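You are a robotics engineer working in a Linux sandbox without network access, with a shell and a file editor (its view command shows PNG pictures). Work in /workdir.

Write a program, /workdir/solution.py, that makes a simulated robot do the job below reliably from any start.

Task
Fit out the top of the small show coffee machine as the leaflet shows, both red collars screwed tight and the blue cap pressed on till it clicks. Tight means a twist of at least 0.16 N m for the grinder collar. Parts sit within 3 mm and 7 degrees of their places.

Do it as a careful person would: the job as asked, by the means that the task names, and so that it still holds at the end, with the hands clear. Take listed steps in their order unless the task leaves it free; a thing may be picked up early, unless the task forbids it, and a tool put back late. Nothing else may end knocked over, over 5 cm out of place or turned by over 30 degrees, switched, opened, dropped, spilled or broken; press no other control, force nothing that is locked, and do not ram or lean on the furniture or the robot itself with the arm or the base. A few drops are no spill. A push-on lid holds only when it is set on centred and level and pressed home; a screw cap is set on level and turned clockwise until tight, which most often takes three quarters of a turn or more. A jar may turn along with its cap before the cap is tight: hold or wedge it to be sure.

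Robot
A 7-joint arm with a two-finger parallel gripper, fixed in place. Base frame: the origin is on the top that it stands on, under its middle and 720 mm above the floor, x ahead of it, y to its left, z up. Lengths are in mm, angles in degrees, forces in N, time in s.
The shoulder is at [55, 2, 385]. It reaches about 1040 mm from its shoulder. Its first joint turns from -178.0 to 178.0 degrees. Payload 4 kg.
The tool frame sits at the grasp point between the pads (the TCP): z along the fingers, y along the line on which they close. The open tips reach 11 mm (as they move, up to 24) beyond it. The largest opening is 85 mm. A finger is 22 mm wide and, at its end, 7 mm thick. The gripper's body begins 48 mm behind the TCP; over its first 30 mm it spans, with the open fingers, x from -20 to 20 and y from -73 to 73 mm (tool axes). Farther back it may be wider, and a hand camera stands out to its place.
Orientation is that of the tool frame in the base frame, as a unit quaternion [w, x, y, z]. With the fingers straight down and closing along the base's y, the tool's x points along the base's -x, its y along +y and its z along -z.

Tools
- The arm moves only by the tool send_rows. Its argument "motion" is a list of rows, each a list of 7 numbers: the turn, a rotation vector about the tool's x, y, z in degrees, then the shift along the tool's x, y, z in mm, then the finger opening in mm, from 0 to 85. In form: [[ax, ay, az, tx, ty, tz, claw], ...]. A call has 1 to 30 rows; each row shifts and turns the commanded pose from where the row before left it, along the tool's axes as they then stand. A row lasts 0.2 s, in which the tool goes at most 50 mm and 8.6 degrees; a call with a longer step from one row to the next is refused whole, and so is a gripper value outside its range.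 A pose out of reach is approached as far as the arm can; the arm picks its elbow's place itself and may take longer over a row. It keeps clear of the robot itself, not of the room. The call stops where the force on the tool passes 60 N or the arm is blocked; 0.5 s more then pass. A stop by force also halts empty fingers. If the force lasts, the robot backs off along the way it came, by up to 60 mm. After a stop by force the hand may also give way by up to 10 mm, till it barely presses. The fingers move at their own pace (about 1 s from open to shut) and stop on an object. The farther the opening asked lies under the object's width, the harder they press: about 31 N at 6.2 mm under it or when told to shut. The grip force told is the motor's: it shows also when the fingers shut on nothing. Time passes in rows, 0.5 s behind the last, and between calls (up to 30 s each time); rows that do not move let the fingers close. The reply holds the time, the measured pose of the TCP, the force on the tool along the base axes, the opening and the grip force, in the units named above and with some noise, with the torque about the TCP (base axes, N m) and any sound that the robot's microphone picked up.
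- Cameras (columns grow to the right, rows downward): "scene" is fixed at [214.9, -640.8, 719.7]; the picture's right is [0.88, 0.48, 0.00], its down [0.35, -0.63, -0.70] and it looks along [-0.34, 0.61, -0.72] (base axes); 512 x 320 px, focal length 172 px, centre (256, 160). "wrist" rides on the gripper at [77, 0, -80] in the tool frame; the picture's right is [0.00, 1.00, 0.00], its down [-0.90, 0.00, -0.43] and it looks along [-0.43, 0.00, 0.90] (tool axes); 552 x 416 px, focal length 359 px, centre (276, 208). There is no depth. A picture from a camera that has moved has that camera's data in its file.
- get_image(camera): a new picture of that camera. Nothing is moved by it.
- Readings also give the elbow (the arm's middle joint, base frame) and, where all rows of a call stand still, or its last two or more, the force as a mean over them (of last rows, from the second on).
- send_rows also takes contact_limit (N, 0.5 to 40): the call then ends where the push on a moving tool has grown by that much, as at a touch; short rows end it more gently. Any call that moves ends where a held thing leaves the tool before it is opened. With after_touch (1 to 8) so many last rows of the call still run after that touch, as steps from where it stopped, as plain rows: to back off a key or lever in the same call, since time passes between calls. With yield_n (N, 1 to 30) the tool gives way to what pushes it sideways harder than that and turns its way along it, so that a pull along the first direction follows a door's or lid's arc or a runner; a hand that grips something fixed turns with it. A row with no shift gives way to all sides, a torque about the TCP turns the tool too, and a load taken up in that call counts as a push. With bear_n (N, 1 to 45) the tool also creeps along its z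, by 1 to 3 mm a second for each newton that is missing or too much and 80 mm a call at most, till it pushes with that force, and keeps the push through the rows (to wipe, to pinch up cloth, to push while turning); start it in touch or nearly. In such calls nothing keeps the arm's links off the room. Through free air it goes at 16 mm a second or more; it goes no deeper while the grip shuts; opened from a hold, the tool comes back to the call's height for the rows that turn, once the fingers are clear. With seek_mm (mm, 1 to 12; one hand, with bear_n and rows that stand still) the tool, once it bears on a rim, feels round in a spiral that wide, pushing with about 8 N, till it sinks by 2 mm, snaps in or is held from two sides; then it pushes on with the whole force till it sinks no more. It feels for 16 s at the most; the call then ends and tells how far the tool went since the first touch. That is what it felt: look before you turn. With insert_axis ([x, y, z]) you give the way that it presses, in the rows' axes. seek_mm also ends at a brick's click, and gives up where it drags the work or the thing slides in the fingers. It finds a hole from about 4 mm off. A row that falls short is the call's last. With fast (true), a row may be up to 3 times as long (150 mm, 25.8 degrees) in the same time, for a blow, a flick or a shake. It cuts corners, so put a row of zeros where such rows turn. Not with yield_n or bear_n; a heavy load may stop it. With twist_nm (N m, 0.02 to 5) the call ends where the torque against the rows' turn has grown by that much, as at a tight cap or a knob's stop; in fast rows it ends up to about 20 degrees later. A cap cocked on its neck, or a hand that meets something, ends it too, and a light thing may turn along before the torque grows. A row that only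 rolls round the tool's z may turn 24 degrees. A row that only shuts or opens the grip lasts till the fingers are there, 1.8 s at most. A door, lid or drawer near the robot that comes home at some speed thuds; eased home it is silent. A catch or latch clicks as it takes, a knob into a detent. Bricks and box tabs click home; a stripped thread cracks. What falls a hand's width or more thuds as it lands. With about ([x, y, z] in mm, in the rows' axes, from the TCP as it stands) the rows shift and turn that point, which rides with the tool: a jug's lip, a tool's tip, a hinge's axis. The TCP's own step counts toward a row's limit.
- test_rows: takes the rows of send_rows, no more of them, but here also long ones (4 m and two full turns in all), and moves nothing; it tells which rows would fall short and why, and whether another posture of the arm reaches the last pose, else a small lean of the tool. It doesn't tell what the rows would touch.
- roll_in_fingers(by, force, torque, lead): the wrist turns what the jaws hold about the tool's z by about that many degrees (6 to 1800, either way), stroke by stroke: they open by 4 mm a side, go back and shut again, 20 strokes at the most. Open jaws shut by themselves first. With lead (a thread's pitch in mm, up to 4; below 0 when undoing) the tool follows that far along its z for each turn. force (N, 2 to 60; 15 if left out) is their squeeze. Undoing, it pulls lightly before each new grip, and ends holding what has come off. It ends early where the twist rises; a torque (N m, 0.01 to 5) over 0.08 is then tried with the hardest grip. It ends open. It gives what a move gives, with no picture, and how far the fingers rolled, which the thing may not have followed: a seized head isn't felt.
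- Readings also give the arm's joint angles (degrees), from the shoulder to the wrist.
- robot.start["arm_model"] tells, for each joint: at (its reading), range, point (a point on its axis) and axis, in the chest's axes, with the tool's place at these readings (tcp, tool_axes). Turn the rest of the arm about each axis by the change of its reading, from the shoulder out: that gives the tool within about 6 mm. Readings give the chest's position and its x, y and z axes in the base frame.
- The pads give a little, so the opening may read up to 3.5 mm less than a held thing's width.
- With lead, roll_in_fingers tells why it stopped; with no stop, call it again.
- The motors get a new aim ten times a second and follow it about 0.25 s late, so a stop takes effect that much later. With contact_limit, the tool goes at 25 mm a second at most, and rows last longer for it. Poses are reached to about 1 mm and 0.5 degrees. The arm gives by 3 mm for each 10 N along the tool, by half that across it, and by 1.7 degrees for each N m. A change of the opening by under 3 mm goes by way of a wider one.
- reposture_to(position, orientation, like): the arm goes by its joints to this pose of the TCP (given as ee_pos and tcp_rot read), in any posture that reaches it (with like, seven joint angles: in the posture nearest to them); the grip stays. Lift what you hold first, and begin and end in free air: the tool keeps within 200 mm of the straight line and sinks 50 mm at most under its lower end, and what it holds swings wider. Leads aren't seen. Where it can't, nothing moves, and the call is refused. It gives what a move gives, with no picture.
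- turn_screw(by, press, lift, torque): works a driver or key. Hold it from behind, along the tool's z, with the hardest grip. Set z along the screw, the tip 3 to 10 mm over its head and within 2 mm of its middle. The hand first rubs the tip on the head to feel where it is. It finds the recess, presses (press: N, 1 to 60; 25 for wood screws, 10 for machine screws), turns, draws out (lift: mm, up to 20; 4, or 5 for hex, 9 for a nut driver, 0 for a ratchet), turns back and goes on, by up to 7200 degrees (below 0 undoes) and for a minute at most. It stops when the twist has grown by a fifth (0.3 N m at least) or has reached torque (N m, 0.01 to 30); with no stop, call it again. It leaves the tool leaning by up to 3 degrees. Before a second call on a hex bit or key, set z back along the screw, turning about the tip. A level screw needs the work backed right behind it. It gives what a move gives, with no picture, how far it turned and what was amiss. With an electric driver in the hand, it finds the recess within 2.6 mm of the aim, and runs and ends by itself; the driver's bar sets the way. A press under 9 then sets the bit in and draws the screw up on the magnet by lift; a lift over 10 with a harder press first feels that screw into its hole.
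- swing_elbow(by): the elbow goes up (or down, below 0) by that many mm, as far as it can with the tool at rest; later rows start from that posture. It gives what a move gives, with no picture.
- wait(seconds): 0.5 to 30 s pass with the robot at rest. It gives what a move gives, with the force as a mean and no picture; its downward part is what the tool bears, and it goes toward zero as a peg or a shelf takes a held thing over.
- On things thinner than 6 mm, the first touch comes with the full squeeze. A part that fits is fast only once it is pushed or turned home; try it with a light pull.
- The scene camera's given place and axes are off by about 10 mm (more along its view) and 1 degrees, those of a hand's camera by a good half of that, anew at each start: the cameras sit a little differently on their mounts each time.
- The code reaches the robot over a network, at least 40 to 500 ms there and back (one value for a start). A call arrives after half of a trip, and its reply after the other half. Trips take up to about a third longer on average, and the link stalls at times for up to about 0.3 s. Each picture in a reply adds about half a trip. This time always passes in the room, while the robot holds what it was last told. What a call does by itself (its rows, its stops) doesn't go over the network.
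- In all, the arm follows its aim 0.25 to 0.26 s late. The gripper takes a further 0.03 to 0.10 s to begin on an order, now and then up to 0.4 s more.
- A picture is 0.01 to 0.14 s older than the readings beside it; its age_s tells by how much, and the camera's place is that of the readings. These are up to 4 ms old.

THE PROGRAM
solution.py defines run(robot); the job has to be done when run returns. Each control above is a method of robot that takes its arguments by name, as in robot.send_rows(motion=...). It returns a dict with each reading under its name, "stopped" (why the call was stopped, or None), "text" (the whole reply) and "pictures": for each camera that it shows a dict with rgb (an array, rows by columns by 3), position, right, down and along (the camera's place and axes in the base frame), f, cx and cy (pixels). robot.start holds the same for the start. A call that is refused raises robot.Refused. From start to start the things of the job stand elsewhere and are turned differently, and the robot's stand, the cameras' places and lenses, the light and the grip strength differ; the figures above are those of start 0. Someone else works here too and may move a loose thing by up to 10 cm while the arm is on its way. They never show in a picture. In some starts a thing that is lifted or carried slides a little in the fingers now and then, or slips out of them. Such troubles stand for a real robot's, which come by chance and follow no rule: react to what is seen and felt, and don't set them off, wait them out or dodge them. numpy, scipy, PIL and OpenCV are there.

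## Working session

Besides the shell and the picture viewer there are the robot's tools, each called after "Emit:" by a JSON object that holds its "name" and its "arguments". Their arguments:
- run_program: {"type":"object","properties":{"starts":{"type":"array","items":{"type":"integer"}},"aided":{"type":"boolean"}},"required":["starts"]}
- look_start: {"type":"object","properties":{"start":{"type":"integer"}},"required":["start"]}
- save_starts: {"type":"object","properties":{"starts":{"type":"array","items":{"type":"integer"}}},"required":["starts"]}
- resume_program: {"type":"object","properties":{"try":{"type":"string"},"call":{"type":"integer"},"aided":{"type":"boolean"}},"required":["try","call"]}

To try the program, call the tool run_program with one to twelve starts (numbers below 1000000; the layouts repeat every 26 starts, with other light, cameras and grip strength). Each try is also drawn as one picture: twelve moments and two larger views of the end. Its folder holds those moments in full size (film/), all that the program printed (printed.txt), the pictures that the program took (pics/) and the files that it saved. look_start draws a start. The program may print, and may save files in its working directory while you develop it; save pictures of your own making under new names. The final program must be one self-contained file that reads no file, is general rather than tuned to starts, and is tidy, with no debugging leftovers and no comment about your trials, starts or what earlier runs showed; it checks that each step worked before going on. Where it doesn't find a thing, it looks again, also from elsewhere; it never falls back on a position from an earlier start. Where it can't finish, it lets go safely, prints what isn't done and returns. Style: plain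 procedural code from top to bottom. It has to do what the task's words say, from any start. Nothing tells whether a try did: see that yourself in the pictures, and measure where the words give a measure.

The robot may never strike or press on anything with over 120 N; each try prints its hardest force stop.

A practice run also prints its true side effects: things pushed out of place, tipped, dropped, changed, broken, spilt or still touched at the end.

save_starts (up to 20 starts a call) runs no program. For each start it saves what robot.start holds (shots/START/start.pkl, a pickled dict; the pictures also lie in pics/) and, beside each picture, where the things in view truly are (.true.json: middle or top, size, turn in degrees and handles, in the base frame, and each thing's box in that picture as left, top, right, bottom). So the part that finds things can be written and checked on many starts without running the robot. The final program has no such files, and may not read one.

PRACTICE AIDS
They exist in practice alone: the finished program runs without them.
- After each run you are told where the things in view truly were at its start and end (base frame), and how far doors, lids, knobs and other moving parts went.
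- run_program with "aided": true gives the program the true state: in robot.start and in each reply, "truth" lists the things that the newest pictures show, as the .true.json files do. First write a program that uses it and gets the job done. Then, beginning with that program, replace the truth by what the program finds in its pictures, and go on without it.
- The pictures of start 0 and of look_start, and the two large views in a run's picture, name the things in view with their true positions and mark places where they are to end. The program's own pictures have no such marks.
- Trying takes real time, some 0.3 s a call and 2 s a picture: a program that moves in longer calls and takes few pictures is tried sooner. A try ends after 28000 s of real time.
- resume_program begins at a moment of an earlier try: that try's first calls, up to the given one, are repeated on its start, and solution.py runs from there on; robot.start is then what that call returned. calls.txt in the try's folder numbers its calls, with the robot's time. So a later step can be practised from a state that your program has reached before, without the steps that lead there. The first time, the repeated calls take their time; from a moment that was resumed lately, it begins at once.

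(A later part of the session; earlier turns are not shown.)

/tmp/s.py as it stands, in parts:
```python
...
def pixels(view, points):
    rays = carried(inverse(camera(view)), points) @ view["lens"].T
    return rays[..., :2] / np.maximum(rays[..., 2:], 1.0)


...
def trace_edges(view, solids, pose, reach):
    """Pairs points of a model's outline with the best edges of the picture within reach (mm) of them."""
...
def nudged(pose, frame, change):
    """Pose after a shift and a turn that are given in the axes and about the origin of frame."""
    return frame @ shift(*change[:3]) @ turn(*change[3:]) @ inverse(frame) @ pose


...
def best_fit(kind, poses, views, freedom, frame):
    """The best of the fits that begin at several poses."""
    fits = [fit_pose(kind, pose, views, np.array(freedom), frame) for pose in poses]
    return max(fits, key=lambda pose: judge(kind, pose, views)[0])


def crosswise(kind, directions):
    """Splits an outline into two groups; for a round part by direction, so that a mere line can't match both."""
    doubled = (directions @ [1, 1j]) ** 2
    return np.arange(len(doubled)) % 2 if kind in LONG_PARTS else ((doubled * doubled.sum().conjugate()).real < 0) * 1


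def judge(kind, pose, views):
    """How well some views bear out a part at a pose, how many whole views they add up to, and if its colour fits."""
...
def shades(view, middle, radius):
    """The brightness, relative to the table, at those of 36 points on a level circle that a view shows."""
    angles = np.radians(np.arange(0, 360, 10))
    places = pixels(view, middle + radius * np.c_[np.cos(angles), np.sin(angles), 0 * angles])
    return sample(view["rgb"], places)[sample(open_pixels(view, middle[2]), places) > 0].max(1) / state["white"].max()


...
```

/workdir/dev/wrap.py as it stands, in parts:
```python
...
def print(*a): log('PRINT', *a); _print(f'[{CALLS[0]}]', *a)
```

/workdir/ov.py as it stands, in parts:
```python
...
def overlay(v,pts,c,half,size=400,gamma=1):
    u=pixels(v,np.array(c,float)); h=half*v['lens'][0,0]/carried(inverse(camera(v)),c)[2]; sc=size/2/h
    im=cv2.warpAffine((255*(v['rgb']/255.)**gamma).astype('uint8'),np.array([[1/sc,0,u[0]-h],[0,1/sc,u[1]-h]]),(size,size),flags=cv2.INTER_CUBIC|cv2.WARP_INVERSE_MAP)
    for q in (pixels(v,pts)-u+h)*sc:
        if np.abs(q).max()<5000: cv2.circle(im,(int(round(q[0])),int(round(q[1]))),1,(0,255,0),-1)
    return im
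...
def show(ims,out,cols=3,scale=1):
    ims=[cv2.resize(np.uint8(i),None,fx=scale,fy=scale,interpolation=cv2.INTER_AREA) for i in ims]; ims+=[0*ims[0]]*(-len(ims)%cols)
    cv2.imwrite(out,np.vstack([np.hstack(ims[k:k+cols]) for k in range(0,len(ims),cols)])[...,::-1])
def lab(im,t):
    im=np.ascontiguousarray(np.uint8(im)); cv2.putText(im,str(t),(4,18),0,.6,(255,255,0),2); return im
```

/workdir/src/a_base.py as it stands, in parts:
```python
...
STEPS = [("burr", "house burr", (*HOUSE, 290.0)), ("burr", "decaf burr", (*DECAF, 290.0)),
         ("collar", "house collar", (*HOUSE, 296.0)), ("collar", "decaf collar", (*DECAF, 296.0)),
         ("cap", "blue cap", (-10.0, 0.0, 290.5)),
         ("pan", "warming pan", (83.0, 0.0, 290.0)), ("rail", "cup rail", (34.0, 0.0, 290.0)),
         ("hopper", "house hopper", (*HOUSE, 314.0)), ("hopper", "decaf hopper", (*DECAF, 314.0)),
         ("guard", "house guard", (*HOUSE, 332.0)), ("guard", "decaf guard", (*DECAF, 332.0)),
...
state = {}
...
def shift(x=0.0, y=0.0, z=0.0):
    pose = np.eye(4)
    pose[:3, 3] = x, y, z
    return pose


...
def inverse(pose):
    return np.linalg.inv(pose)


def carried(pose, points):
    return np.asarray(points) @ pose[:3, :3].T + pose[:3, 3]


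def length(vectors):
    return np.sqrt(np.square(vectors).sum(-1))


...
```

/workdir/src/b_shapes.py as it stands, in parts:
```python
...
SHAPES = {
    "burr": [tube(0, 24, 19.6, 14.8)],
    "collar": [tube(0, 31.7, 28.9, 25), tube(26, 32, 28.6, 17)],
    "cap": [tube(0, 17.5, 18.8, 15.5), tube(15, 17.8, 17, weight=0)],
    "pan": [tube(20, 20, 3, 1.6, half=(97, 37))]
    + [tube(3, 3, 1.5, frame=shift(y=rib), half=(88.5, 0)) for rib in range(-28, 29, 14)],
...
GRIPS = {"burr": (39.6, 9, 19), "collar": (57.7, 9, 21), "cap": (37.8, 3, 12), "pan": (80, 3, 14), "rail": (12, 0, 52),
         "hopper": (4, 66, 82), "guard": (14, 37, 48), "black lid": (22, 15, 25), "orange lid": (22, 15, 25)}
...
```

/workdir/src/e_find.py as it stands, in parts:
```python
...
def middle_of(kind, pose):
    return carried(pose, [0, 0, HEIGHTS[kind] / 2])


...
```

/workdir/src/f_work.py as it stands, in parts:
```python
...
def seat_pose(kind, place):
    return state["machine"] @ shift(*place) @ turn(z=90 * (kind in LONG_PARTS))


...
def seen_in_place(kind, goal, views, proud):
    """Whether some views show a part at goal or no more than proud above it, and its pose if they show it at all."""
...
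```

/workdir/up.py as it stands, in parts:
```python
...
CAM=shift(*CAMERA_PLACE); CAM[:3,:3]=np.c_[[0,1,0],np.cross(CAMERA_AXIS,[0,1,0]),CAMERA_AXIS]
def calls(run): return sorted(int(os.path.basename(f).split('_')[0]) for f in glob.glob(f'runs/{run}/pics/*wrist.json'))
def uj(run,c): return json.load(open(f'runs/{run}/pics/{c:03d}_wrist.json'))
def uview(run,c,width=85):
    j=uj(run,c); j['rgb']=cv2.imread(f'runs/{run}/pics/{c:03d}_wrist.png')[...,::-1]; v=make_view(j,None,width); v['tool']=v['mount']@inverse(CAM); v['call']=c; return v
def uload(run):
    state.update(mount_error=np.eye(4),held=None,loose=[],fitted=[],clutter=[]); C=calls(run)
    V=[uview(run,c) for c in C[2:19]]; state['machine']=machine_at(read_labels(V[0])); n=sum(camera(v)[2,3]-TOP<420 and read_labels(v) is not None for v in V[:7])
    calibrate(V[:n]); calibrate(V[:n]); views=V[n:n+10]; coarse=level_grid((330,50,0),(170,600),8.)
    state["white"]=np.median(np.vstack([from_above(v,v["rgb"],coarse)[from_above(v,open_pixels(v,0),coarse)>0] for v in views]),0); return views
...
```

View /workdir/pics/a.png

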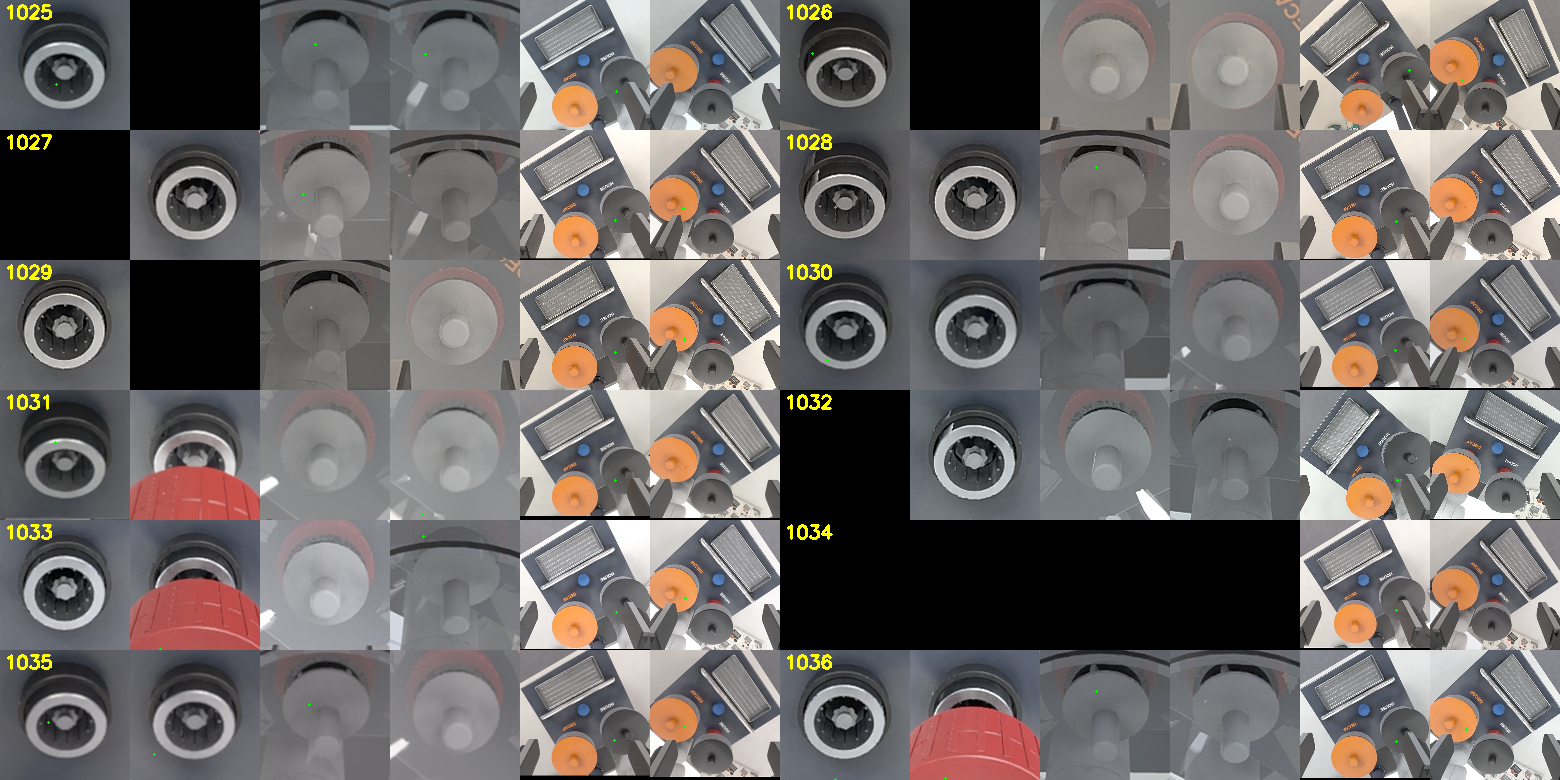

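View /workdir/runs/044_start1030/film.png

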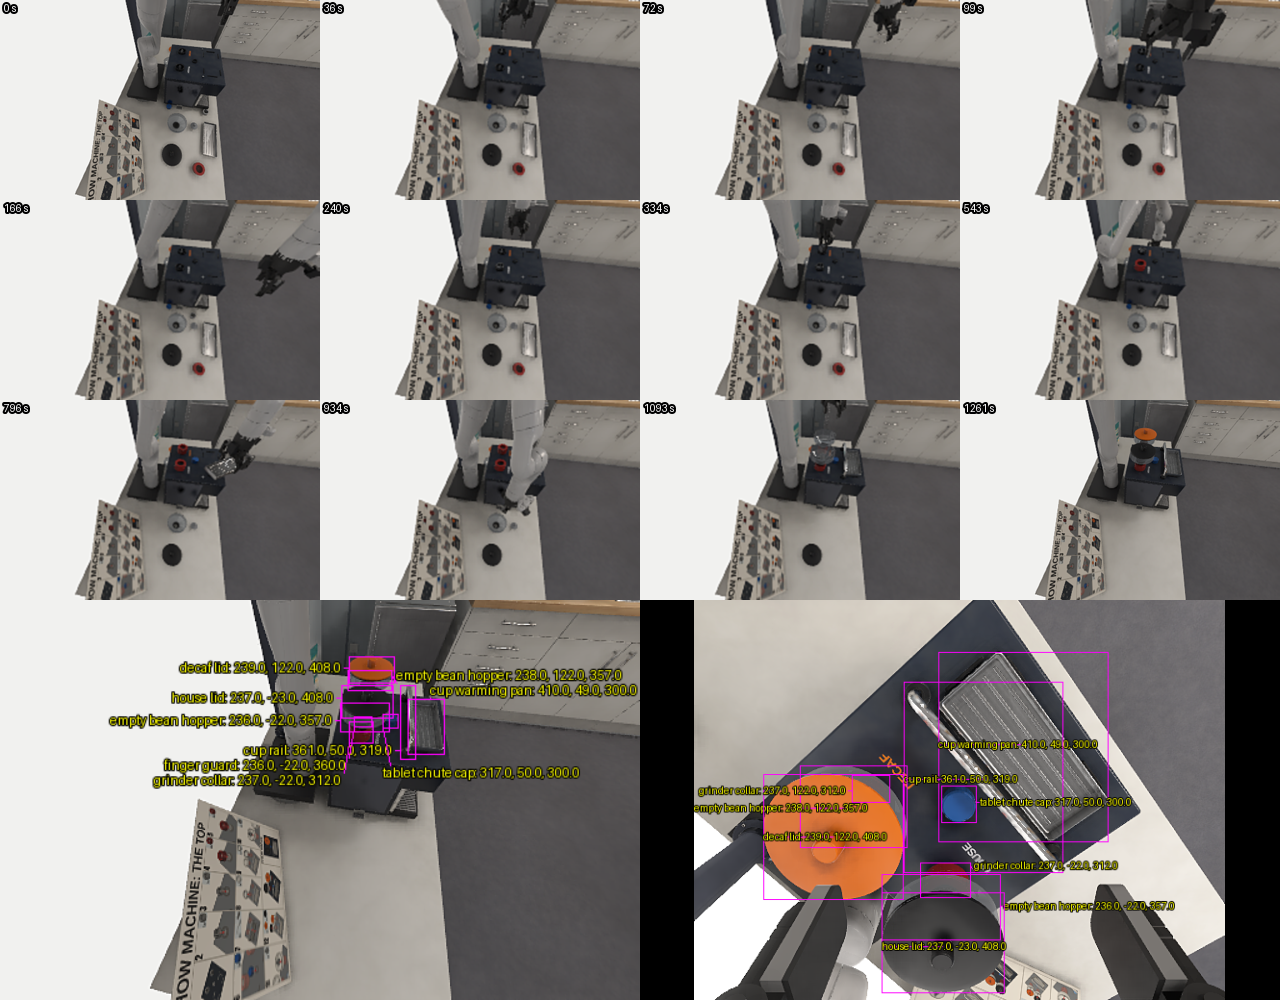

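```bash
cd /workdir && export OMP_NUM_THREADS=1 OPENBLAS_NUM_THREADS=1; cat > verify2.py <<'EOF'
from up import *
ims=[]
for r,i in(('1025',1),('1026',1),('1027',0),('1029',1),('1031',1),('1032',0),('1033',1),('1036',1),('1034',0),('1034',1),('1034',9),('1034',10)):
    r='044_start'+r; uload(r); C=calls(r)
    if r.endswith('1034'):
        print('machine',state['machine'][:3,3],state['mount_error'][:3,3],state['white'],C[:22])
    kind,name,place=STEPS[i]; goal=seat_pose(kind,place); mid=middle_of(kind,goal); n=0
    for c in C[17:]:
        j=uj(r,c); m=shift(*j['position']); m[:3,:3]=np.c_[j['right'],j['down'],j['along']]; t=(m@inverse(CAM))[:3,3]-mid
        if length(t)<260 and t[2]>30 and (c<200 if i<2 else c>420):
            v=uview(r,c,GRIPS[kind][0]+14); ok,pose=seen_in_place(kind,goal,[v],0)
            if pose is not None:
                sh=shades(v,carried(pose,[0,0,24]),17.2).mean()
                if sh>.42 or i>1:
                    print(r,name,c,t.round(),ok,(middle_of(kind,pose)-mid).round(1),judge(kind,pose,[v])[0].round(2),sh.round(2))
                    if n<2: ims.append(lab(overlay(v,np.zeros((1,3)),mid,34,200,.7),f'{r[-4:]} {i} {c}')); n+=1
show(ims,'pics/a.png',8)
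EOF
time python3 verify2.py
```

```text
044_start1025 decaf burr 141 [ 0. -1. 99.] False [0.7 0.3 2.6] 0.95 0.8
044_start1025 decaf burr 145 [ 41. -41. 168.] True [ 0.3 -1.   1.3] 0.91 0.83
044_start1025 decaf burr 173 [  -2. -145.  103.] True [-0.2 -0.3 -0.7] 0.55 0.78
044_start1026 decaf burr 121 [ 0. -1. 99.] False [1.  1.4 3.3] 0.98 0.68
044_start1026 decaf burr 124 [ 48. -33. 168.] True [ 0.4 -0.2  0.3] 0.91 0.76
044_start1026 decaf burr 167 [   1. -144.  101.] True [ 0.2 -0.5 -0. ] 0.69 0.78
044_start1026 decaf burr 183 [ 0. -1. 81.] False [1.4 1.3 4. ] 0.5 0.64
044_start1027 house burr 135 [  2.   1. 100.] False [1.5 0.  2.2] 0.93 0.82
044_start1027 house burr 140 [  1. -28. 175.] False [ 0.2 -1.4  2.8] 0.94 0.67
044_start1027 house burr 168 [  0. 143.  99.] True [-0.1  0.3 -0.2] 0.75 0.79
044_start1027 house burr 192 [-1. -0. 84.] False [ 2.1 -0.   6.7] 0.48 0.67
044_start1029 decaf burr 137 [-1. -0. 99.] False [0.8 1.  2.3] 0.99 0.77
044_start1029 decaf burr 141 [ 41. -42. 167.] True [ 0.7 -0.6  1.7] 0.91 0.88
044_start1029 decaf burr 162 [   1. -144.   84.] False [-1.2  0.6  5.7] 0.66 0.53
044_start1029 decaf burr 180 [   0. -145.  106.] True [-0.  -0.6  0.4] 0.57 0.75
044_start1031 decaf burr 121 [-1. -1. 99.] False [1.3 1.4 3.4] 0.95 0.91
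044_start1031 decaf burr 124 [ 41. -42. 169.] True [ 0.5 -0.3  1.7] 0.86 1.02
044_start1031 decaf burr 151 [  -0. -144.  103.] False [-0.9  0.6  5.5] 0.55 0.6
044_start1031 decaf burr 182 [ 0.  1. 84.] True [0.6 0.5 0.9] 0.66 0.82
044_start1032 house burr 85 [-1.  0. 99.] False [1.4 0.1 2.3] 0.97 0.71
044_start1032 house burr 89 [-37. -79. 155.] True [-0.6 -0.5  1.9] 0.8 0.65
044_start1032 house burr 112 [  2. 144.  77.] True [-0.6  0.7 -0.8] 0.53 1.1
044_start1032 house burr 119 [ -0. 145.  99.] True [0.3 1.2 0.1] 0.63 1.02
044_start1032 house burr 140 [-0. -1. 83.] False [ 1.6 -0.1  4.8] 0.53 0.58
044_start1033 decaf burr 123 [ -0.   0. 100.] False [1.  0.9 2.4] 0.95 0.86
044_start1033 decaf burr 126 [ 40. -42. 168.] True [ 0.5 -0.8  1.2] 0.89 0.88
044_start1033 decaf burr 148 [   1. -145.   83.] False [-0.7 -0.2  7.6] 0.52 0.5
044_start1033 decaf burr 155 [   0. -144.  104.] False [ 0.4 -1.3  8.3] 0.53 0.42
044_start1033 decaf burr 169 [  -1. -145.  104.] True [-0.4 -0.6 -0. ] 0.79 0.8
044_start1033 decaf burr 186 [ 1. -0. 82.] True [0.5 0.1 1. ] 0.46 0.65
044_start1036 decaf burr 127 [-2.  0. 99.] False [0.5 1.3 2.5] 0.93 0.8
044_start1036 decaf burr 130 [ 41. -42. 169.] True [ 0.4 -0.5  1.5] 0.89 0.81
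044_start1036 decaf burr 156 [   1. -144.  104.] True [-0.4 -1.1  0.8] 0.63 0.88
044_start1036 decaf burr 189 [-1. -1. 79.] True [-0.3  0.1 -0.6] 0.5 0.73
machine [328.66  51.59   0.  ] [0. 0. 0.] [204.99 197.66 192.12] [0, 3, 4, 9, 11, 15, 17, 21, 24, 29, 32, 36, 38, 42, 44, 52, 59, 62, 66, 70, 72, 75]
044_start1034 house burr 115 [-5. -1. 93.] False [ 0.7 -0.1  2.2] 0.69 0.49
044_start1034 house burr 121 [ -0. -27. 170.] False [ -0.3   3.  -14.3] 0.91 0.6
machine [328.66  51.59   0.  ] [0. 0. 0.] [204.99 197.66 192.12] [0, 3, 4, 9, 11, 15, 17, 21, 24, 29, 32, 36, 38, 42, 44, 52, 59, 62, 66, 70, 72, 75]
044_start1034 decaf burr 147 [-6. -6. 93.] False [-1.1 -0.2  3.3] 0.57 0.49
044_start1034 decaf burr 151 [ 35. -39. 162.] False [ -4.    3.3 -10.3] 0.89 0.79
machine [328.66  51.59   0.  ] [0. 0. 0.] [204.99 197.66 192.12] [0, 3, 4, 9, 11, 15, 17, 21, 24, 29, 32, 36, 38, 42, 44, 52, 59, 62, 66, 70, 72, 75]
044_start1034 house guard 429 [-52. 169. 100.] False [1.4 0.1 6. ] 0.69 0.4
machine [328.66  51.59   0.  ] [0. 0. 0.] [204.99 197.66 192.12] [0, 3, 4, 9, 11, 15, 17, 21, 24, 29, 32, 36, 38, 42, 44, 52, 59, 62, 66, 70, 72, 75]
044_start1034 decaf guard 492 [ -9.  -7. 105.] False [-2.1  0.2 -4.2] 0.49 0.65/workdir/verify2.py:13: RuntimeWarning: Mean of empty slice.
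  sh=shades(v,carried(pose,[0,0,24]),17.2).mean()
numpy/_core/_methods.py:144: RuntimeWarning: invalid value encountered in divide
  ret = ret.dtype.type(ret / rcount)

real	0m25.588s
user	0m24.040s
sys	0m1.019s
```

View /workdir/pics/a.png

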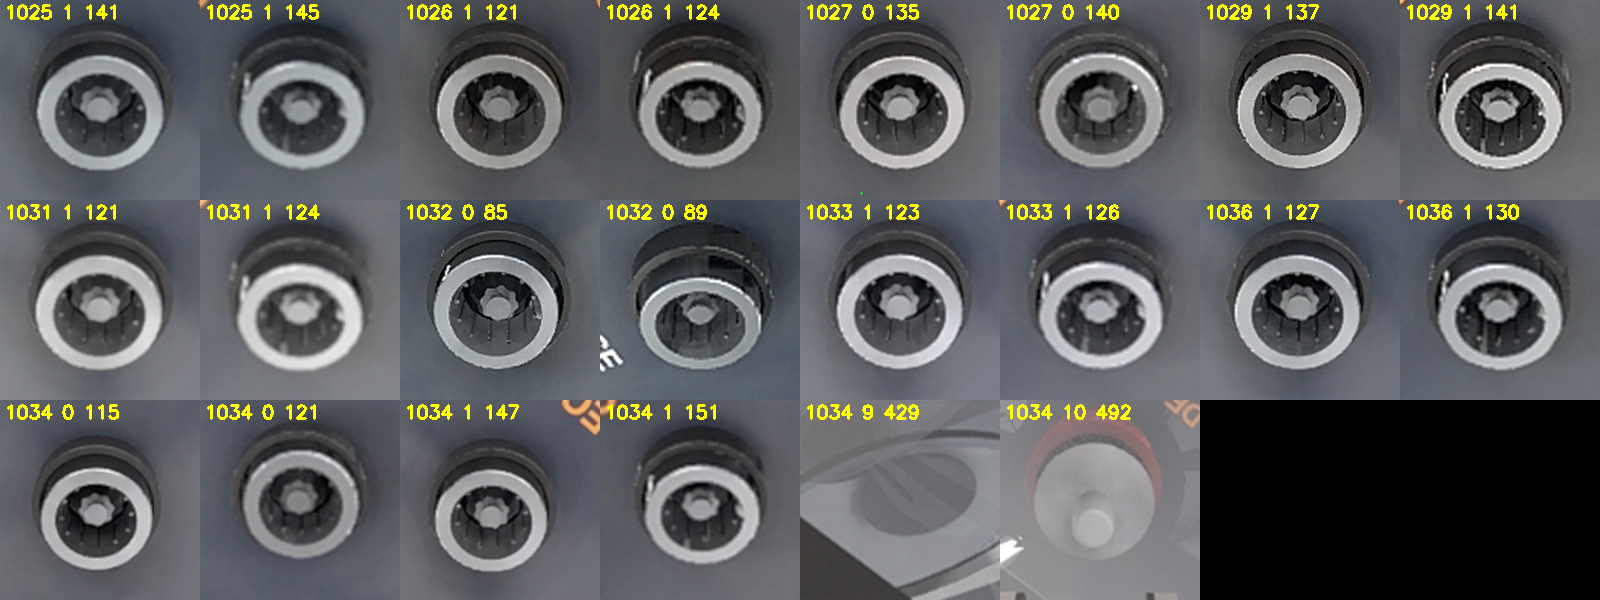

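Emit:
{"name": "run_program", "arguments": {"starts": [1037,1038,1039,1040,1041,1042,1043,1044,1045,1046,1047,1048]}}

```text
start 1037: the program ran to its end; ended at 1016 s after 435 calls; force stops 0; side effects: none; picture: runs/045_start1037/film.png
truly, at the start (base frame, mm): cup rail middle [350.0, 230.0, 29.0], turned 6.0 degrees; ring burr middle [487.0, -489.0, 12.0], turned -58.0 degrees; house lid middle [249.0, -419.0, 15.0], turned 93.0 degrees; ring burr middle [337.0, 585.0, 12.0], turned 139.0 degrees; empty bean hopper middle [144.0, 361.0, 43.0], turned -82.0 degrees; finger guard middle [388.0, 408.0, 28.0], turned 98.0 degrees; decaf lid middle [116.0, 536.0, 15.0], turned -153.0 degrees; tablet chute cap middle [279.0, -535.0, 10.0], turned -108.0 degrees; grinder collar middle [458.0, 501.0, 16.0], turned 174.0 degrees
truly, at the end (base frame, mm): cup warming pan middle [410.0, 49.0, 300.0], turned 90.0 degrees; cup rail middle [361.0, 50.0, 319.0], turned -90.0 degrees; empty bean hopper middle [238.0, -22.0, 357.0], turned 148.0 degrees; finger guard middle [238.0, -22.0, 360.0], turned -166.0 degrees; house lid middle [236.0, -22.0, 408.0], turned 153.0 degrees; empty bean hopper middle [237.0, 122.0, 357.0], turned -123.0 degrees; finger guard middle [237.0, 122.0, 360.0], turned 88.0 degrees; decaf lid middle [237.0, 123.0, 408.0], turned 157.0 degrees; tablet chute cap middle [317.0, 50.0, 300.0], turned -18.0 degrees; grinder collar middle [237.0, -22.0, 312.0], turned 79.0 degrees; grinder collar middle [237.0, 122.0, 312.0], turned 164.0 degrees
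All parts are fitted.

start 1038: the program ran to its end; ended at 1246 s after 494 calls; force stops 0; side effects: none; picture: runs/045_start1038/film.png
truly, at the start (base frame, mm): cup rail middle [461.0, 407.0, 29.0], turned -127.0 degrees; house lid middle [252.0, -437.0, 15.0], turned 65.0 degrees; ring burr middle [333.0, 465.0, 12.0], turned 178.0 degrees; empty bean hopper middle [86.0, 290.0, 43.0], turned -46.0 degrees; finger guard middle [208.0, 390.0, 28.0], turned -94.0 degrees; decaf lid middle [178.0, 525.0, 15.0], turned -160.0 degrees; grinder collar middle [250.0, -305.0, 16.0], turned 59.0 degrees; grinder collar middle [370.0, 592.0, 16.0], turned -175.0 degrees
truly, at the end (base frame, mm): cup warming pan middle [410.0, 151.0, 300.0], turned -90.0 degrees; cup rail middle [361.0, 151.0, 319.0], turned -90.0 degrees; empty bean hopper middle [237.0, 78.0, 357.0], turned 138.0 degrees; house lid middle [252.0, -437.0, 15.0], turned 65.0 degrees; ring burr middle [236.0, 222.0, 302.0], turned 178.0 degrees; empty bean hopper middle [237.0, 222.0, 357.0], turned -105.0 degrees; finger guard middle [208.0, 390.0, 28.0], turned -94.0 degrees; decaf lid middle [178.0, 525.0, 15.0], turned -160.0 degrees; tablet chute cap middle [317.0, 150.0, 300.0], turned -11.0 degrees; grinder collar middle [237.0, 78.0, 312.0], turned 138.0 degrees; grinder collar middle [237.0, 222.0, 312.0], turned -176.0 degrees
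house burr: the burr is no longer where it was
decaf hopper: the hopper could not be made out in the fingers
decaf hopper: the hopper could not be made out in the fingers
decaf hopper: the hopper could not be made out in the fingers
decaf hopper: the hopper could not be made out in the fingers
Not done: decaf hopper, house guard, decaf guard, house lid, decaf lid

start 1039: the program ran to its end; ended at 1165 s after 532 calls; force stops 0; side effects: none; picture: runs/045_start1039/film.png
truly, at the start (base frame, mm): cup warming pan middle [453.0, -227.0, 10.0], turned 92.0 degrees; cup rail middle [475.0, 400.0, 29.0], turned 90.0 degrees; ring burr middle [487.0, -399.0, 12.0], turned -5.0 degrees; empty bean hopper middle [313.0, -194.0, 43.0], turned 108.0 degrees; finger guard middle [405.0, -431.0, 28.0], turned 11.0 degrees; house lid middle [256.0, -503.0, 15.0], turned -17.0 degrees; ring burr middle [529.0, 391.0, 12.0], turned 163.0 degrees; empty bean hopper middle [368.0, 266.0, 43.0], turned -157.0 degrees; finger guard middle [325.0, 565.0, 28.0], turned -134.0 degrees; decaf lid middle [155.0, 467.0, 15.0], turned 59.0 degrees; tablet chute cap middle [428.0, -518.0, 10.0], turned 17.0 degrees; grinder collar middle [250.0, -348.0, 16.0], turned -31.0 degrees; grinder collar middle [341.0, 423.0, 16.0], turned -2.0 degrees
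truly, at the end (base frame, mm): cup warming pan middle [411.0, 49.0, 300.0], turned -90.0 degrees; cup rail middle [361.0, 50.0, 319.0], turned 90.0 degrees; empty bean hopper middle [237.0, -23.0, 357.0], turned 149.0 degrees; finger guard middle [237.0, -22.0, 360.0], turned 162.0 degrees; house lid middle [237.0, -24.0, 408.0], turned 51.0 degrees; empty bean hopper middle [237.0, 122.0, 357.0], turned 120.0 degrees; finger guard middle [237.0, 122.0, 360.0], turned -129.0 degrees; decaf lid middle [237.0, 123.0, 408.0], turned 20.0 degrees; tablet chute cap middle [317.0, 50.0, 300.0], turned 94.0 degrees; grinder collar middle [237.0, -22.0, 312.0], turned 35.0 degrees; grinder collar middle [237.0, 122.0, 312.0], turned -19.0 degrees
decaf hopper: the hopper slipped out of the fingers
house lid: the black lid slipped out of the fingers
All parts are fitted.

start 1040: the program ran to its end; ended at 1086 s after 436 calls; force stops 0; side effects: none; picture: runs/045_start1040/film.png
truly, at the start (base frame, mm): cup warming pan middle [479.0, -293.0, 10.0], turned 97.0 degrees; cup rail middle [480.0, 398.0, 29.0], turned 89.0 degrees; ring burr middle [383.0, -156.0, 12.0], turned 101.0 degrees; empty bean hopper middle [252.0, -196.0, 43.0], turned 77.0 degrees; finger guard middle [249.0, -319.0, 28.0], turned -158.0 degrees; house lid middle [300.0, -492.0, 15.0], turned -81.0 degrees; finger guard middle [316.0, 381.0, 28.0], turned 139.0 degrees; tablet chute cap middle [431.0, -456.0, 10.0], turned 115.0 degrees; grinder collar middle [344.0, -318.0, 16.0], turned 100.0 degrees
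truly, at the end (base frame, mm): cup warming pan middle [409.0, 49.0, 300.0], turned -90.0 degrees; cup rail middle [361.0, 51.0, 319.0], turned 90.0 degrees; empty bean hopper middle [236.0, -22.0, 357.0], turned 127.0 degrees; finger guard middle [237.0, -22.0, 360.0], turned -98.0 degrees; house lid middle [236.0, -23.0, 408.0], turned -22.0 degrees; empty bean hopper middle [238.0, 122.0, 357.0], turned 119.0 degrees; decaf lid middle [237.0, 121.0, 408.0], turned -33.0 degrees; tablet chute cap middle [317.0, 50.0, 300.0], turned -175.0 degrees; grinder collar middle [237.0, -22.0, 312.0], turned 140.0 degrees; grinder collar middle [237.0, 122.0, 312.0], turned 100.0 degrees
All parts are fitted.

start 1041: the program ran to its end; ended at 1183 s after 450 calls; force stops 0; side effects: none; picture: runs/045_start1041/film.png
truly, at the start (base frame, mm): cup warming pan middle [487.0, -330.0, 10.0], turned 96.0 degrees; cup rail middle [502.0, 224.0, 29.0], turned 87.0 degrees; ring burr middle [387.0, -293.0, 12.0], turned 67.0 degrees; empty bean hopper middle [253.0, -324.0, 43.0], turned -171.0 degrees; finger guard middle [319.0, -624.0, 28.0], turned 158.0 degrees; house lid middle [254.0, -509.0, 15.0], turned 175.0 degrees; empty bean hopper middle [243.0, 214.0, 43.0], turned -78.0 degrees; decaf lid middle [154.0, 381.0, 15.0], turned -132.0 degrees; tablet chute cap middle [434.0, -539.0, 10.0], turned -73.0 degrees; grinder collar middle [377.0, -423.0, 16.0], turned 73.0 degrees; grinder collar middle [386.0, 281.0, 16.0], turned 18.0 degrees
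truly, at the end (base frame, mm): cup warming pan middle [410.0, -49.0, 300.0], turned 90.0 degrees; cup rail middle [361.0, -50.0, 319.0], turned -90.0 degrees; empty bean hopper middle [237.0, -122.0, 357.0], turned -131.0 degrees; house lid middle [237.0, -122.0, 408.0], turned 155.0 degrees; empty bean hopper middle [238.0, 22.0, 357.0], turned -107.0 degrees; finger guard middle [238.0, 22.0, 360.0], turned -147.0 degrees; decaf lid middle [238.0, 23.0, 408.0], turned 168.0 degrees; tablet chute cap middle [317.0, -50.0, 300.0], turned -34.0 degrees; grinder collar middle [237.0, -122.0, 312.0], turned 94.0 degrees; grinder collar middle [237.0, 22.0, 312.0], turned -2.0 degrees
decaf hopper: the hopper is no longer where it was
All parts are fitted.

start 1042: the program ran to its end; ended at 1109 s after 460 calls; force stops 0; side effects: none; picture: runs/045_start1042/film.png
truly, at the start (base frame, mm): cup warming pan middle [465.0, -253.0, 10.0], turned 88.0 degrees; cup rail middle [497.0, 382.0, 29.0], turned 92.0 degrees; ring burr middle [362.0, -156.0, 12.0], turned 153.0 degrees; empty bean hopper middle [246.0, -298.0, 43.0], turned 0.0 degrees; finger guard middle [275.0, -439.0, 28.0], turned 177.0 degrees; house lid middle [361.0, -550.0, 15.0], turned 14.0 degrees; ring burr middle [390.0, 406.0, 12.0], turned 4.0 degrees; empty bean hopper middle [193.0, 287.0, 43.0], turned -127.0 degrees; finger guard middle [391.0, 263.0, 28.0], turned 167.0 degrees; decaf lid middle [158.0, 582.0, 15.0], turned -115.0 degrees; tablet chute cap middle [473.0, -441.0, 10.0], turned 23.0 degrees; grinder collar middle [361.0, -304.0, 16.0], turned 86.0 degrees; grinder collar middle [324.0, 559.0, 16.0], turned 17.0 degrees
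truly, at the end (base frame, mm): cup warming pan middle [411.0, 51.0, 300.0], turned -90.0 degrees; cup rail middle [361.0, 50.0, 319.0], turned 90.0 degrees; empty bean hopper middle [237.0, -22.0, 357.0], turned 59.0 degrees; finger guard middle [237.0, -22.0, 360.0], turned -122.0 degrees; house lid middle [236.0, -22.0, 408.0], turned 84.0 degrees; empty bean hopper middle [238.0, 122.0, 357.0], turned -126.0 degrees; decaf lid middle [237.0, 121.0, 408.0], turned -155.0 degrees; tablet chute cap middle [317.0, 50.0, 300.0], turned 83.0 degrees; grinder collar middle [237.0, -22.0, 312.0], turned 106.0 degrees; grinder collar middle [237.0, 122.0, 312.0], turned -9.0 degrees
decaf collar: the collar is no longer where it was
All parts are fitted.

start 1043: the program ran to its end; ended at 1194 s after 524 calls; force stops 0; side effects: none; picture: runs/045_start1043/film.png
truly, at the start (base frame, mm): cup warming pan middle [479.0, -277.0, 10.0], turned 87.0 degrees; cup rail middle [438.0, 517.0, 29.0], turned 119.0 degrees; ring burr middle [145.0, -130.0, 12.0], turned 175.0 degrees; empty bean hopper middle [259.0, -328.0, 43.0], turned -3.0 degrees; finger guard middle [385.0, -240.0, 28.0], turned -18.0 degrees; house lid middle [271.0, -585.0, 15.0], turned -101.0 degrees; ring burr middle [385.0, 267.0, 12.0], turned -8.0 degrees; empty bean hopper middle [198.0, 223.0, 43.0], turned -142.0 degrees; finger guard middle [488.0, 198.0, 28.0], turned 148.0 degrees; decaf lid middle [150.0, 518.0, 15.0], turned -95.0 degrees; tablet chute cap middle [303.0, -433.0, 10.0], turned -128.0 degrees; grinder collar middle [443.0, -485.0, 16.0], turned -16.0 degrees; grinder collar middle [298.0, 377.0, 16.0], turned 79.0 degrees
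truly, at the end (base frame, mm): cup warming pan middle [410.0, -1.0, 300.0], turned -90.0 degrees; cup rail middle [361.0, 0.0, 319.0], turned 90.0 degrees; empty bean hopper middle [237.0, -71.0, 357.0], turned 48.0 degrees; finger guard middle [237.0, -71.0, 360.0], turned -17.0 degrees; house lid middle [237.0, -72.0, 408.0], turned -115.0 degrees; empty bean hopper middle [237.0, 72.0, 357.0], turned -155.0 degrees; finger guard middle [237.0, 73.0, 360.0], turned 124.0 degrees; decaf lid middle [237.0, 72.0, 408.0], turned -145.0 degrees; tablet chute cap middle [317.0, 0.0, 300.0], turned -58.0 degrees; grinder collar middle [237.0, -72.0, 312.0], turned 23.0 degrees; grinder collar middle [237.0, 72.0, 312.0], turned 51.0 degrees
house lid: the black lid slipped out of the fingers
All parts are fitted.

start 1044: the program ran to its end; ended at 1063 s after 446 calls; force stops 0; side effects: none; picture: runs/045_start1044/film.png
truly, at the start (base frame, mm): cup rail middle [485.0, 391.0, 29.0], turned 103.0 degrees; house lid middle [318.0, -428.0, 15.0], turned 89.0 degrees; ring burr middle [341.0, 312.0, 12.0], turned 151.0 degrees; empty bean hopper middle [180.0, 320.0, 43.0], turned 0.0 degrees; finger guard middle [417.0, 634.0, 28.0], turned 155.0 degrees; decaf lid middle [191.0, 453.0, 15.0], turned 91.0 degrees; tablet chute cap middle [455.0, -428.0, 10.0], turned -31.0 degrees; grinder collar middle [324.0, 520.0, 16.0], turned 82.0 degrees
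truly, at the end (base frame, mm): cup warming pan middle [411.0, 99.0, 300.0], turned -90.0 degrees; cup rail middle [361.0, 100.0, 319.0], turned 90.0 degrees; empty bean hopper middle [237.0, 28.0, 357.0], turned 108.0 degrees; finger guard middle [237.0, 27.0, 360.0], turned -90.0 degrees; house lid middle [237.0, 27.0, 408.0], turned 169.0 degrees; empty bean hopper middle [238.0, 172.0, 357.0], turned 9.0 degrees; decaf lid middle [237.0, 172.0, 408.0], turned 61.0 degrees; tablet chute cap middle [317.0, 100.0, 300.0], turned 39.0 degrees; grinder collar middle [237.0, 28.0, 312.0], turned -105.0 degrees; grinder collar middle [237.0, 172.0, 312.0], turned 62.0 degrees
All parts are fitted.

start 1045: the program ran to its end; ended at 1074 s after 449 calls; force stops 0; side effects: none; picture: runs/045_start1045/film.png
truly, at the start (base frame, mm): cup warming pan middle [475.0, -391.0, 10.0], turned 90.0 degrees; cup rail middle [475.0, 300.0, 29.0], turned 90.0 degrees; ring burr middle [381.0, -223.0, 12.0], turned -13.0 degrees; empty bean hopper middle [257.0, -271.0, 43.0], turned 39.0 degrees; finger guard middle [416.0, -531.0, 28.0], turned -3.0 degrees; house lid middle [281.0, -519.0, 15.0], turned 95.0 degrees; ring burr middle [372.0, 172.0, 12.0], turned 90.0 degrees; empty bean hopper middle [222.0, 252.0, 43.0], turned -25.0 degrees; finger guard middle [529.0, 80.0, 28.0], turned -10.0 degrees; decaf lid middle [317.0, 502.0, 15.0], turned -110.0 degrees; tablet chute cap middle [378.0, -287.0, 10.0], turned 78.0 degrees; grinder collar middle [377.0, -401.0, 16.0], turned 82.0 degrees; grinder collar middle [377.0, 339.0, 16.0], turned -61.0 degrees
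truly, at the end (base frame, mm): cup warming pan middle [410.0, -49.0, 300.0], turned 90.0 degrees; cup rail middle [361.0, -50.0, 319.0], turned -90.0 degrees; empty bean hopper middle [237.0, -122.0, 357.0], turned 111.0 degrees; finger guard middle [237.0, -122.0, 360.0], turned -29.0 degrees; house lid middle [237.0, -122.0, 408.0], turned 45.0 degrees; empty bean hopper middle [237.0, 23.0, 357.0], turned -76.0 degrees; finger guard middle [237.0, 23.0, 360.0], turned -6.0 degrees; decaf lid middle [237.0, 22.0, 408.0], turned -170.0 degrees; tablet chute cap middle [317.0, -50.0, 300.0], turned 108.0 degrees; grinder collar middle [237.0, -122.0, 312.0], turned 102.0 degrees; grinder collar middle [237.0, 22.0, 312.0], turned -91.0 degrees
All parts are fitted.

start 1046: the program ran to its end; ended at 1111 s after 458 calls; force stops 0; side effects: none; picture: runs/045_start1046/film.png
truly, at the start (base frame, mm): cup warming pan middle [470.0, -263.0, 10.0], turned 92.0 degrees; cup rail middle [479.0, 281.0, 29.0], turned -70.0 degrees; ring burr middle [517.0, 105.0, 12.0], turned -81.0 degrees; empty bean hopper middle [298.0, -284.0, 43.0], turned 112.0 degrees; finger guard middle [388.0, -525.0, 28.0], turned 129.0 degrees; house lid middle [264.0, -458.0, 15.0], turned 14.0 degrees; tablet chute cap middle [384.0, -429.0, 10.0], turned 169.0 degrees; grinder collar middle [357.0, -154.0, 16.0], turned 8.0 degrees
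truly, at the end (base frame, mm): cup warming pan middle [411.0, 49.0, 300.0], turned -90.0 degrees; cup rail middle [361.0, 50.0, 319.0], turned -90.0 degrees; empty bean hopper middle [237.0, -21.0, 357.0], turned 173.0 degrees; finger guard middle [238.0, -22.0, 360.0], turned 99.0 degrees; house lid middle [237.0, -22.0, 408.0], turned 74.0 degrees; empty bean hopper middle [237.0, 123.0, 357.0], turned -120.0 degrees; finger guard middle [238.0, 123.0, 360.0], turned 10.0 degrees; decaf lid middle [236.0, 122.0, 408.0], turned 124.0 degrees; tablet chute cap middle [317.0, 50.0, 300.0], turned -121.0 degrees; grinder collar middle [237.0, -22.0, 312.0], turned 82.0 degrees; grinder collar middle [237.0, 122.0, 312.0], turned 106.0 degrees
All parts are fitted.

start 1047: the program ran to its end; ended at 991 s after 442 calls; force stops 0; side effects: none; picture: runs/045_start1047/film.png
truly, at the start (base frame, mm): cup rail middle [469.0, 328.0, 29.0], turned -99.0 degrees; ring burr middle [380.0, 279.0, 12.0], turned -8.0 degrees; empty bean hopper middle [150.0, 316.0, 43.0], turned 80.0 degrees; finger guard middle [337.0, 485.0, 28.0], turned -114.0 degrees; decaf lid middle [107.0, 560.0, 15.0], turned -15.0 degrees; grinder collar middle [359.0, 390.0, 16.0], turned 4.0 degrees
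truly, at the end (base frame, mm): cup warming pan middle [409.0, 51.0, 300.0], turned 90.0 degrees; cup rail middle [361.0, 49.0, 319.0], turned -90.0 degrees; empty bean hopper middle [237.0, -23.0, 357.0], turned 138.0 degrees; finger guard middle [237.0, -23.0, 360.0], turned 47.0 degrees; house lid middle [238.0, -23.0, 408.0], turned 42.0 degrees; empty bean hopper middle [237.0, 122.0, 357.0], turned 39.0 degrees; finger guard middle [237.0, 121.0, 360.0], turned -113.0 degrees; decaf lid middle [236.0, 123.0, 408.0], turned -65.0 degrees; tablet chute cap middle [317.0, 50.0, 300.0], turned -17.0 degrees; grinder collar middle [237.0, -22.0, 312.0], turned 103.0 degrees; grinder collar middle [237.0, 122.0, 312.0], turned -16.0 degrees
All parts are fitted.

start 1048: the program ran to its end; ended at 1195 s after 500 calls; force stops 0; side effects: none; picture: runs/045_start1048/film.png
truly, at the start (base frame, mm): cup warming pan middle [487.0, -253.0, 10.0], turned 95.0 degrees; cup rail middle [514.0, 370.0, 29.0], turned 86.0 degrees; ring burr middle [362.0, -140.0, 12.0], turned -103.0 degrees; empty bean hopper middle [266.0, -256.0, 43.0], turned 89.0 degrees; finger guard middle [385.0, -219.0, 28.0], turned 169.0 degrees; house lid middle [305.0, -546.0, 15.0], turned 149.0 degrees; ring burr middle [391.0, 262.0, 12.0], turned -17.0 degrees; empty bean hopper middle [187.0, 296.0, 43.0], turned 94.0 degrees; finger guard middle [450.0, 562.0, 28.0], turned 45.0 degrees; decaf lid middle [235.0, 533.0, 15.0], turned 25.0 degrees; tablet chute cap middle [503.0, -410.0, 10.0], turned 4.0 degrees; grinder collar middle [259.0, -391.0, 16.0], turned -132.0 degrees; grinder collar middle [339.0, 340.0, 16.0], turned -73.0 degrees
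truly, at the end (base frame, mm): cup warming pan middle [410.0, 49.0, 300.0], turned -90.0 degrees; cup rail middle [360.0, 50.0, 319.0], turned 90.0 degrees; empty bean hopper middle [237.0, -22.0, 357.0], turned 148.0 degrees; house lid middle [238.0, -22.0, 408.0], turned -152.0 degrees; empty bean hopper middle [236.0, 122.0, 357.0], turned 43.0 degrees; finger guard middle [236.0, 121.0, 360.0], turned -113.0 degrees; decaf lid middle [236.0, 122.0, 408.0], turned -5.0 degrees; tablet chute cap middle [317.0, 50.0, 300.0], turned 64.0 degrees; grinder collar middle [237.0, -22.0, 312.0], turned -72.0 degrees; grinder collar middle [237.0, 122.0, 312.0], turned -84.0 degrees
warming pan: the pan slipped out of the fingers
house lid: the black lid slipped out of the fingers
All parts are fitted.
```

```bash
cd /workdir && export OMP_NUM_THREADS=1 OPENBLAS_NUM_THREADS=1; python3 up.py pics/a.png 6 0.5 045_start1038:350..500
```

```text
(no output)
```

View /workdir/pics/a.png

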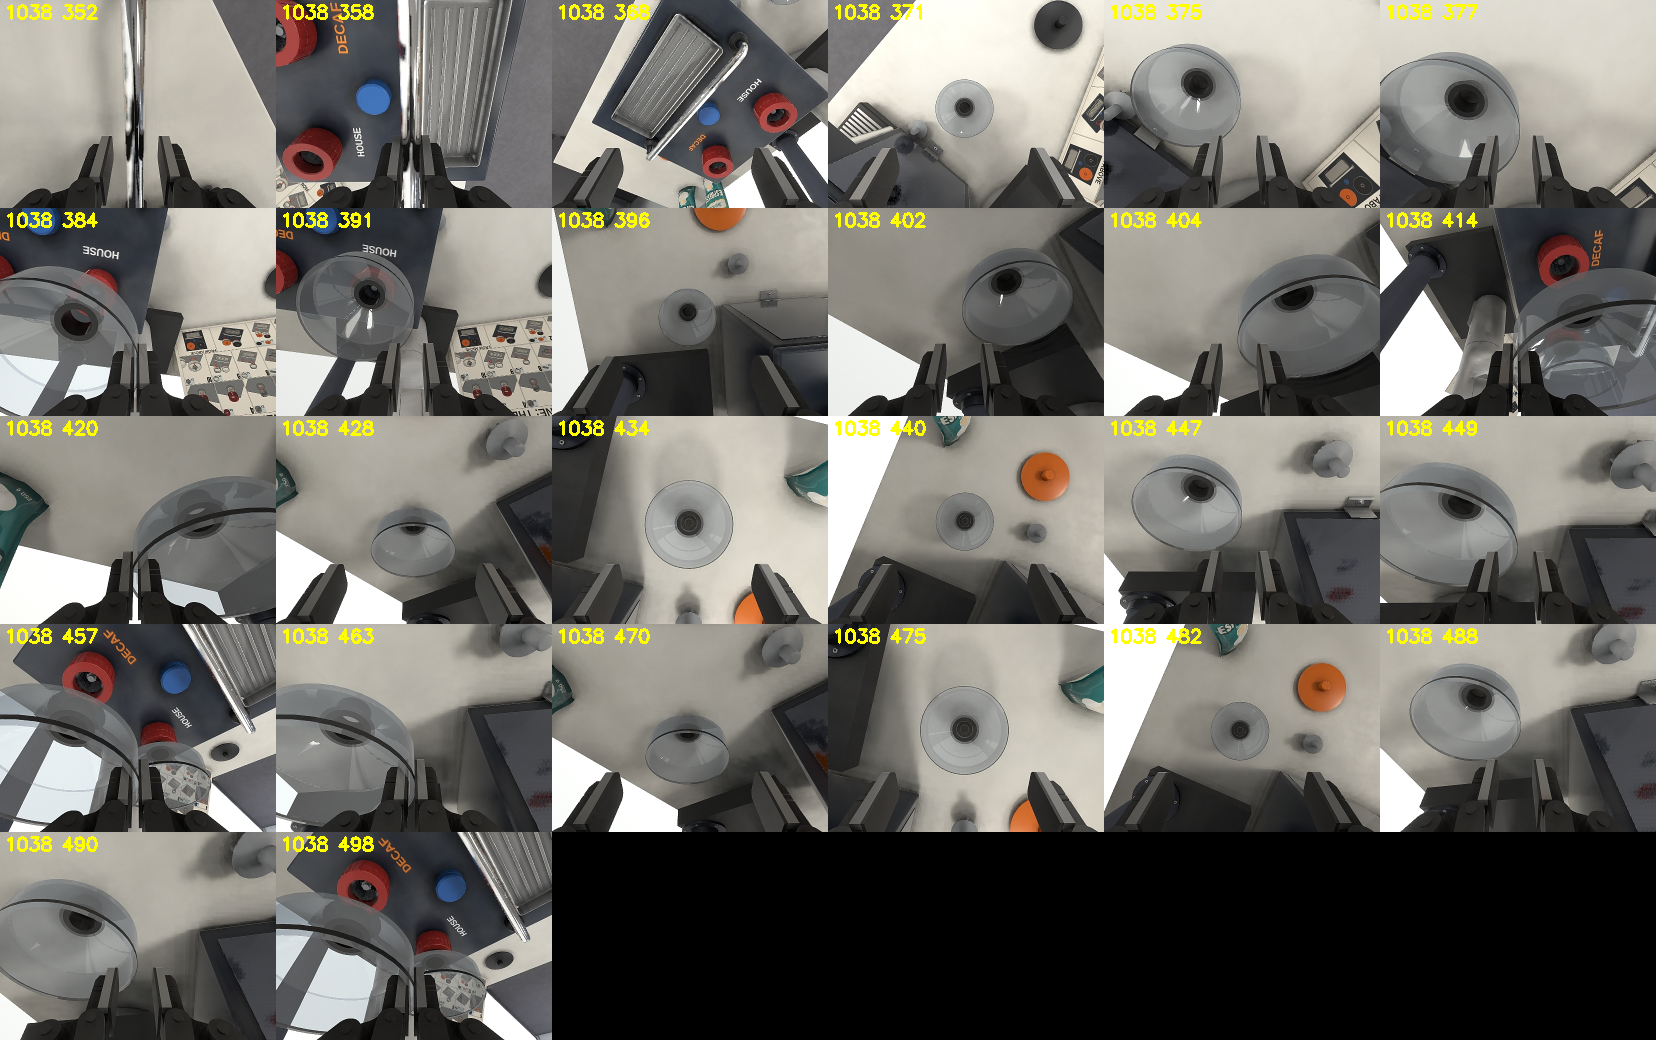

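```bash
cd /workdir && export OMP_NUM_THREADS=1 OPENBLAS_NUM_THREADS=1; cat > t_h5.py <<'EOF'
from up import *
r='045_start1038'; uload(r); ims=[]
goals=[seat_pose(k,p) for k,n,p in STEPS]
for c,g in((384,7),(414,8),(457,8),(498,8)):
    v=uview(r,c,4); P=shift(z=60)@goals[g]; pads=v['tool']@shift(z=12)
    X=best_fit('hopper',[nudged(P,pads,(0,0,0,a,0,b)) for a in(-3,0,3) for b in(-3,0,3)],[v],(3,1,5,3,3,3),pads)
    print(c,np.degrees(np.arccos(-v['tool'][2,2])),judge('hopper',X,[v]),(X-P)[:3,3],X[:3,2])
    pts,found,across,ag,sh=trace_edges(v,SHAPES['hopper'],X,1.2); g=crosswise('hopper',across)
    print('  groups',np.bincount(g),np.bincount(g,ag)/np.bincount(g))
    key=np.c_[length(pts[:,:2]).round(),pts[:,2].round()]
    for k in np.unique(key,axis=0):
        m=(key==k).all(1)
        if m.sum()>3: print('   ',k,m.sum(),ag[m].mean().round(2))
    im=cv2.resize(np.uint8(255*(v['rgb']/255)**.6),None,fx=1.5,fy=1.5,interpolation=cv2.INTER_CUBIC)
    for q,a in zip(pixels(v,carried(X,pts)),ag): cv2.circle(im,tuple(np.int32((q+.5)*1.5)),1,(0,255,0) if a>.4 else (255,0,0),-1)
    ims.append(im)
show(ims,'pics/a.png',2)
EOF
python3 t_h5.py
```

```text
384 nan (np.float64(0.7700412589768105), np.float64(0.46421786815448984), np.True_) [ 0.77 -1.09 -2.06] [0.   0.01 1.  ]
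  groups [293 156] [0.9  0.77]
    [14.  0.] 14 1.19
    [14. 18.] 44 0.16
    [14. 26.] 43 1.01
    [16.  0.] 22 0.51
    [20. 18.] 29 0.59
    [20. 26.] 62 1.17
    [24. 26.] 75 0.76
    [58. 54.] 105 1.01
    [58. 86.] 49 0.95
414 16.51339661380774 (np.float64(0.19249271122235573), np.float64(0.4360982556069775), np.True_) [ 0.16 -1.58  3.4 ] [-0.03  0.01  1.  ]
  groups [314 141] [0.66 0.19]
    [14.  0.] 10 0.85
    [14. 18.] 40 0.03
    [14. 26.] 43 0.39
    [16.  0.] 25 0.26
    [20. 18.] 30 0.08
    [20. 26.] 62 0.81
    [24. 26.] 75 0.26
    [58. 54.] 121 0.67
    [58. 86.] 36 1.14
457 16.164715988721106 (np.float64(0.17722668901767188), np.float64(0.43413883670919434), np.True_) [2.44 1.59 1.2 ] [-0.    0.01  1.  ]
  groups [302 150] [0.49 0.18]
    [14.  0.] 9 0.28
    [14. 18.] 38 0.38
    [14. 26.] 43 0.18
    [16.  0.] 25 0.22
    [20. 18.] 30 0.04
    [20. 26.] 62 0.2
    [24. 26.] 75 0.28
    [58. 54.] 111 0.6
    [58. 86.] 42 0.84
498 15.985438356498419 (np.float64(0.19902663922760336), np.float64(0.40952536783143073), np.True_) [-0.19 -1.48  0.53] [ 0.01 -0.01  1.  ]
  groups [304 135] [0.74 0.2 ]
    [14.  0.] 9 0.42
    [14. 18.] 38 0.28
    [14. 26.] 43 0.44
    [16.  0.] 25 0.45
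    [20. 18.] 30 0.08
    [20. 26.] 62 0.7
    [24. 26.] 75 0.25
    [58. 54.] 110 0.89
    [58. 86.] 35 1.07/workdir/t_h5.py:7: RuntimeWarning: invalid value encountered in arccos
  print(c,np.degrees(np.arccos(-v['tool'][2,2])),judge('hopper',X,[v]),(X-P)[:3,3],X[:3,2])
```

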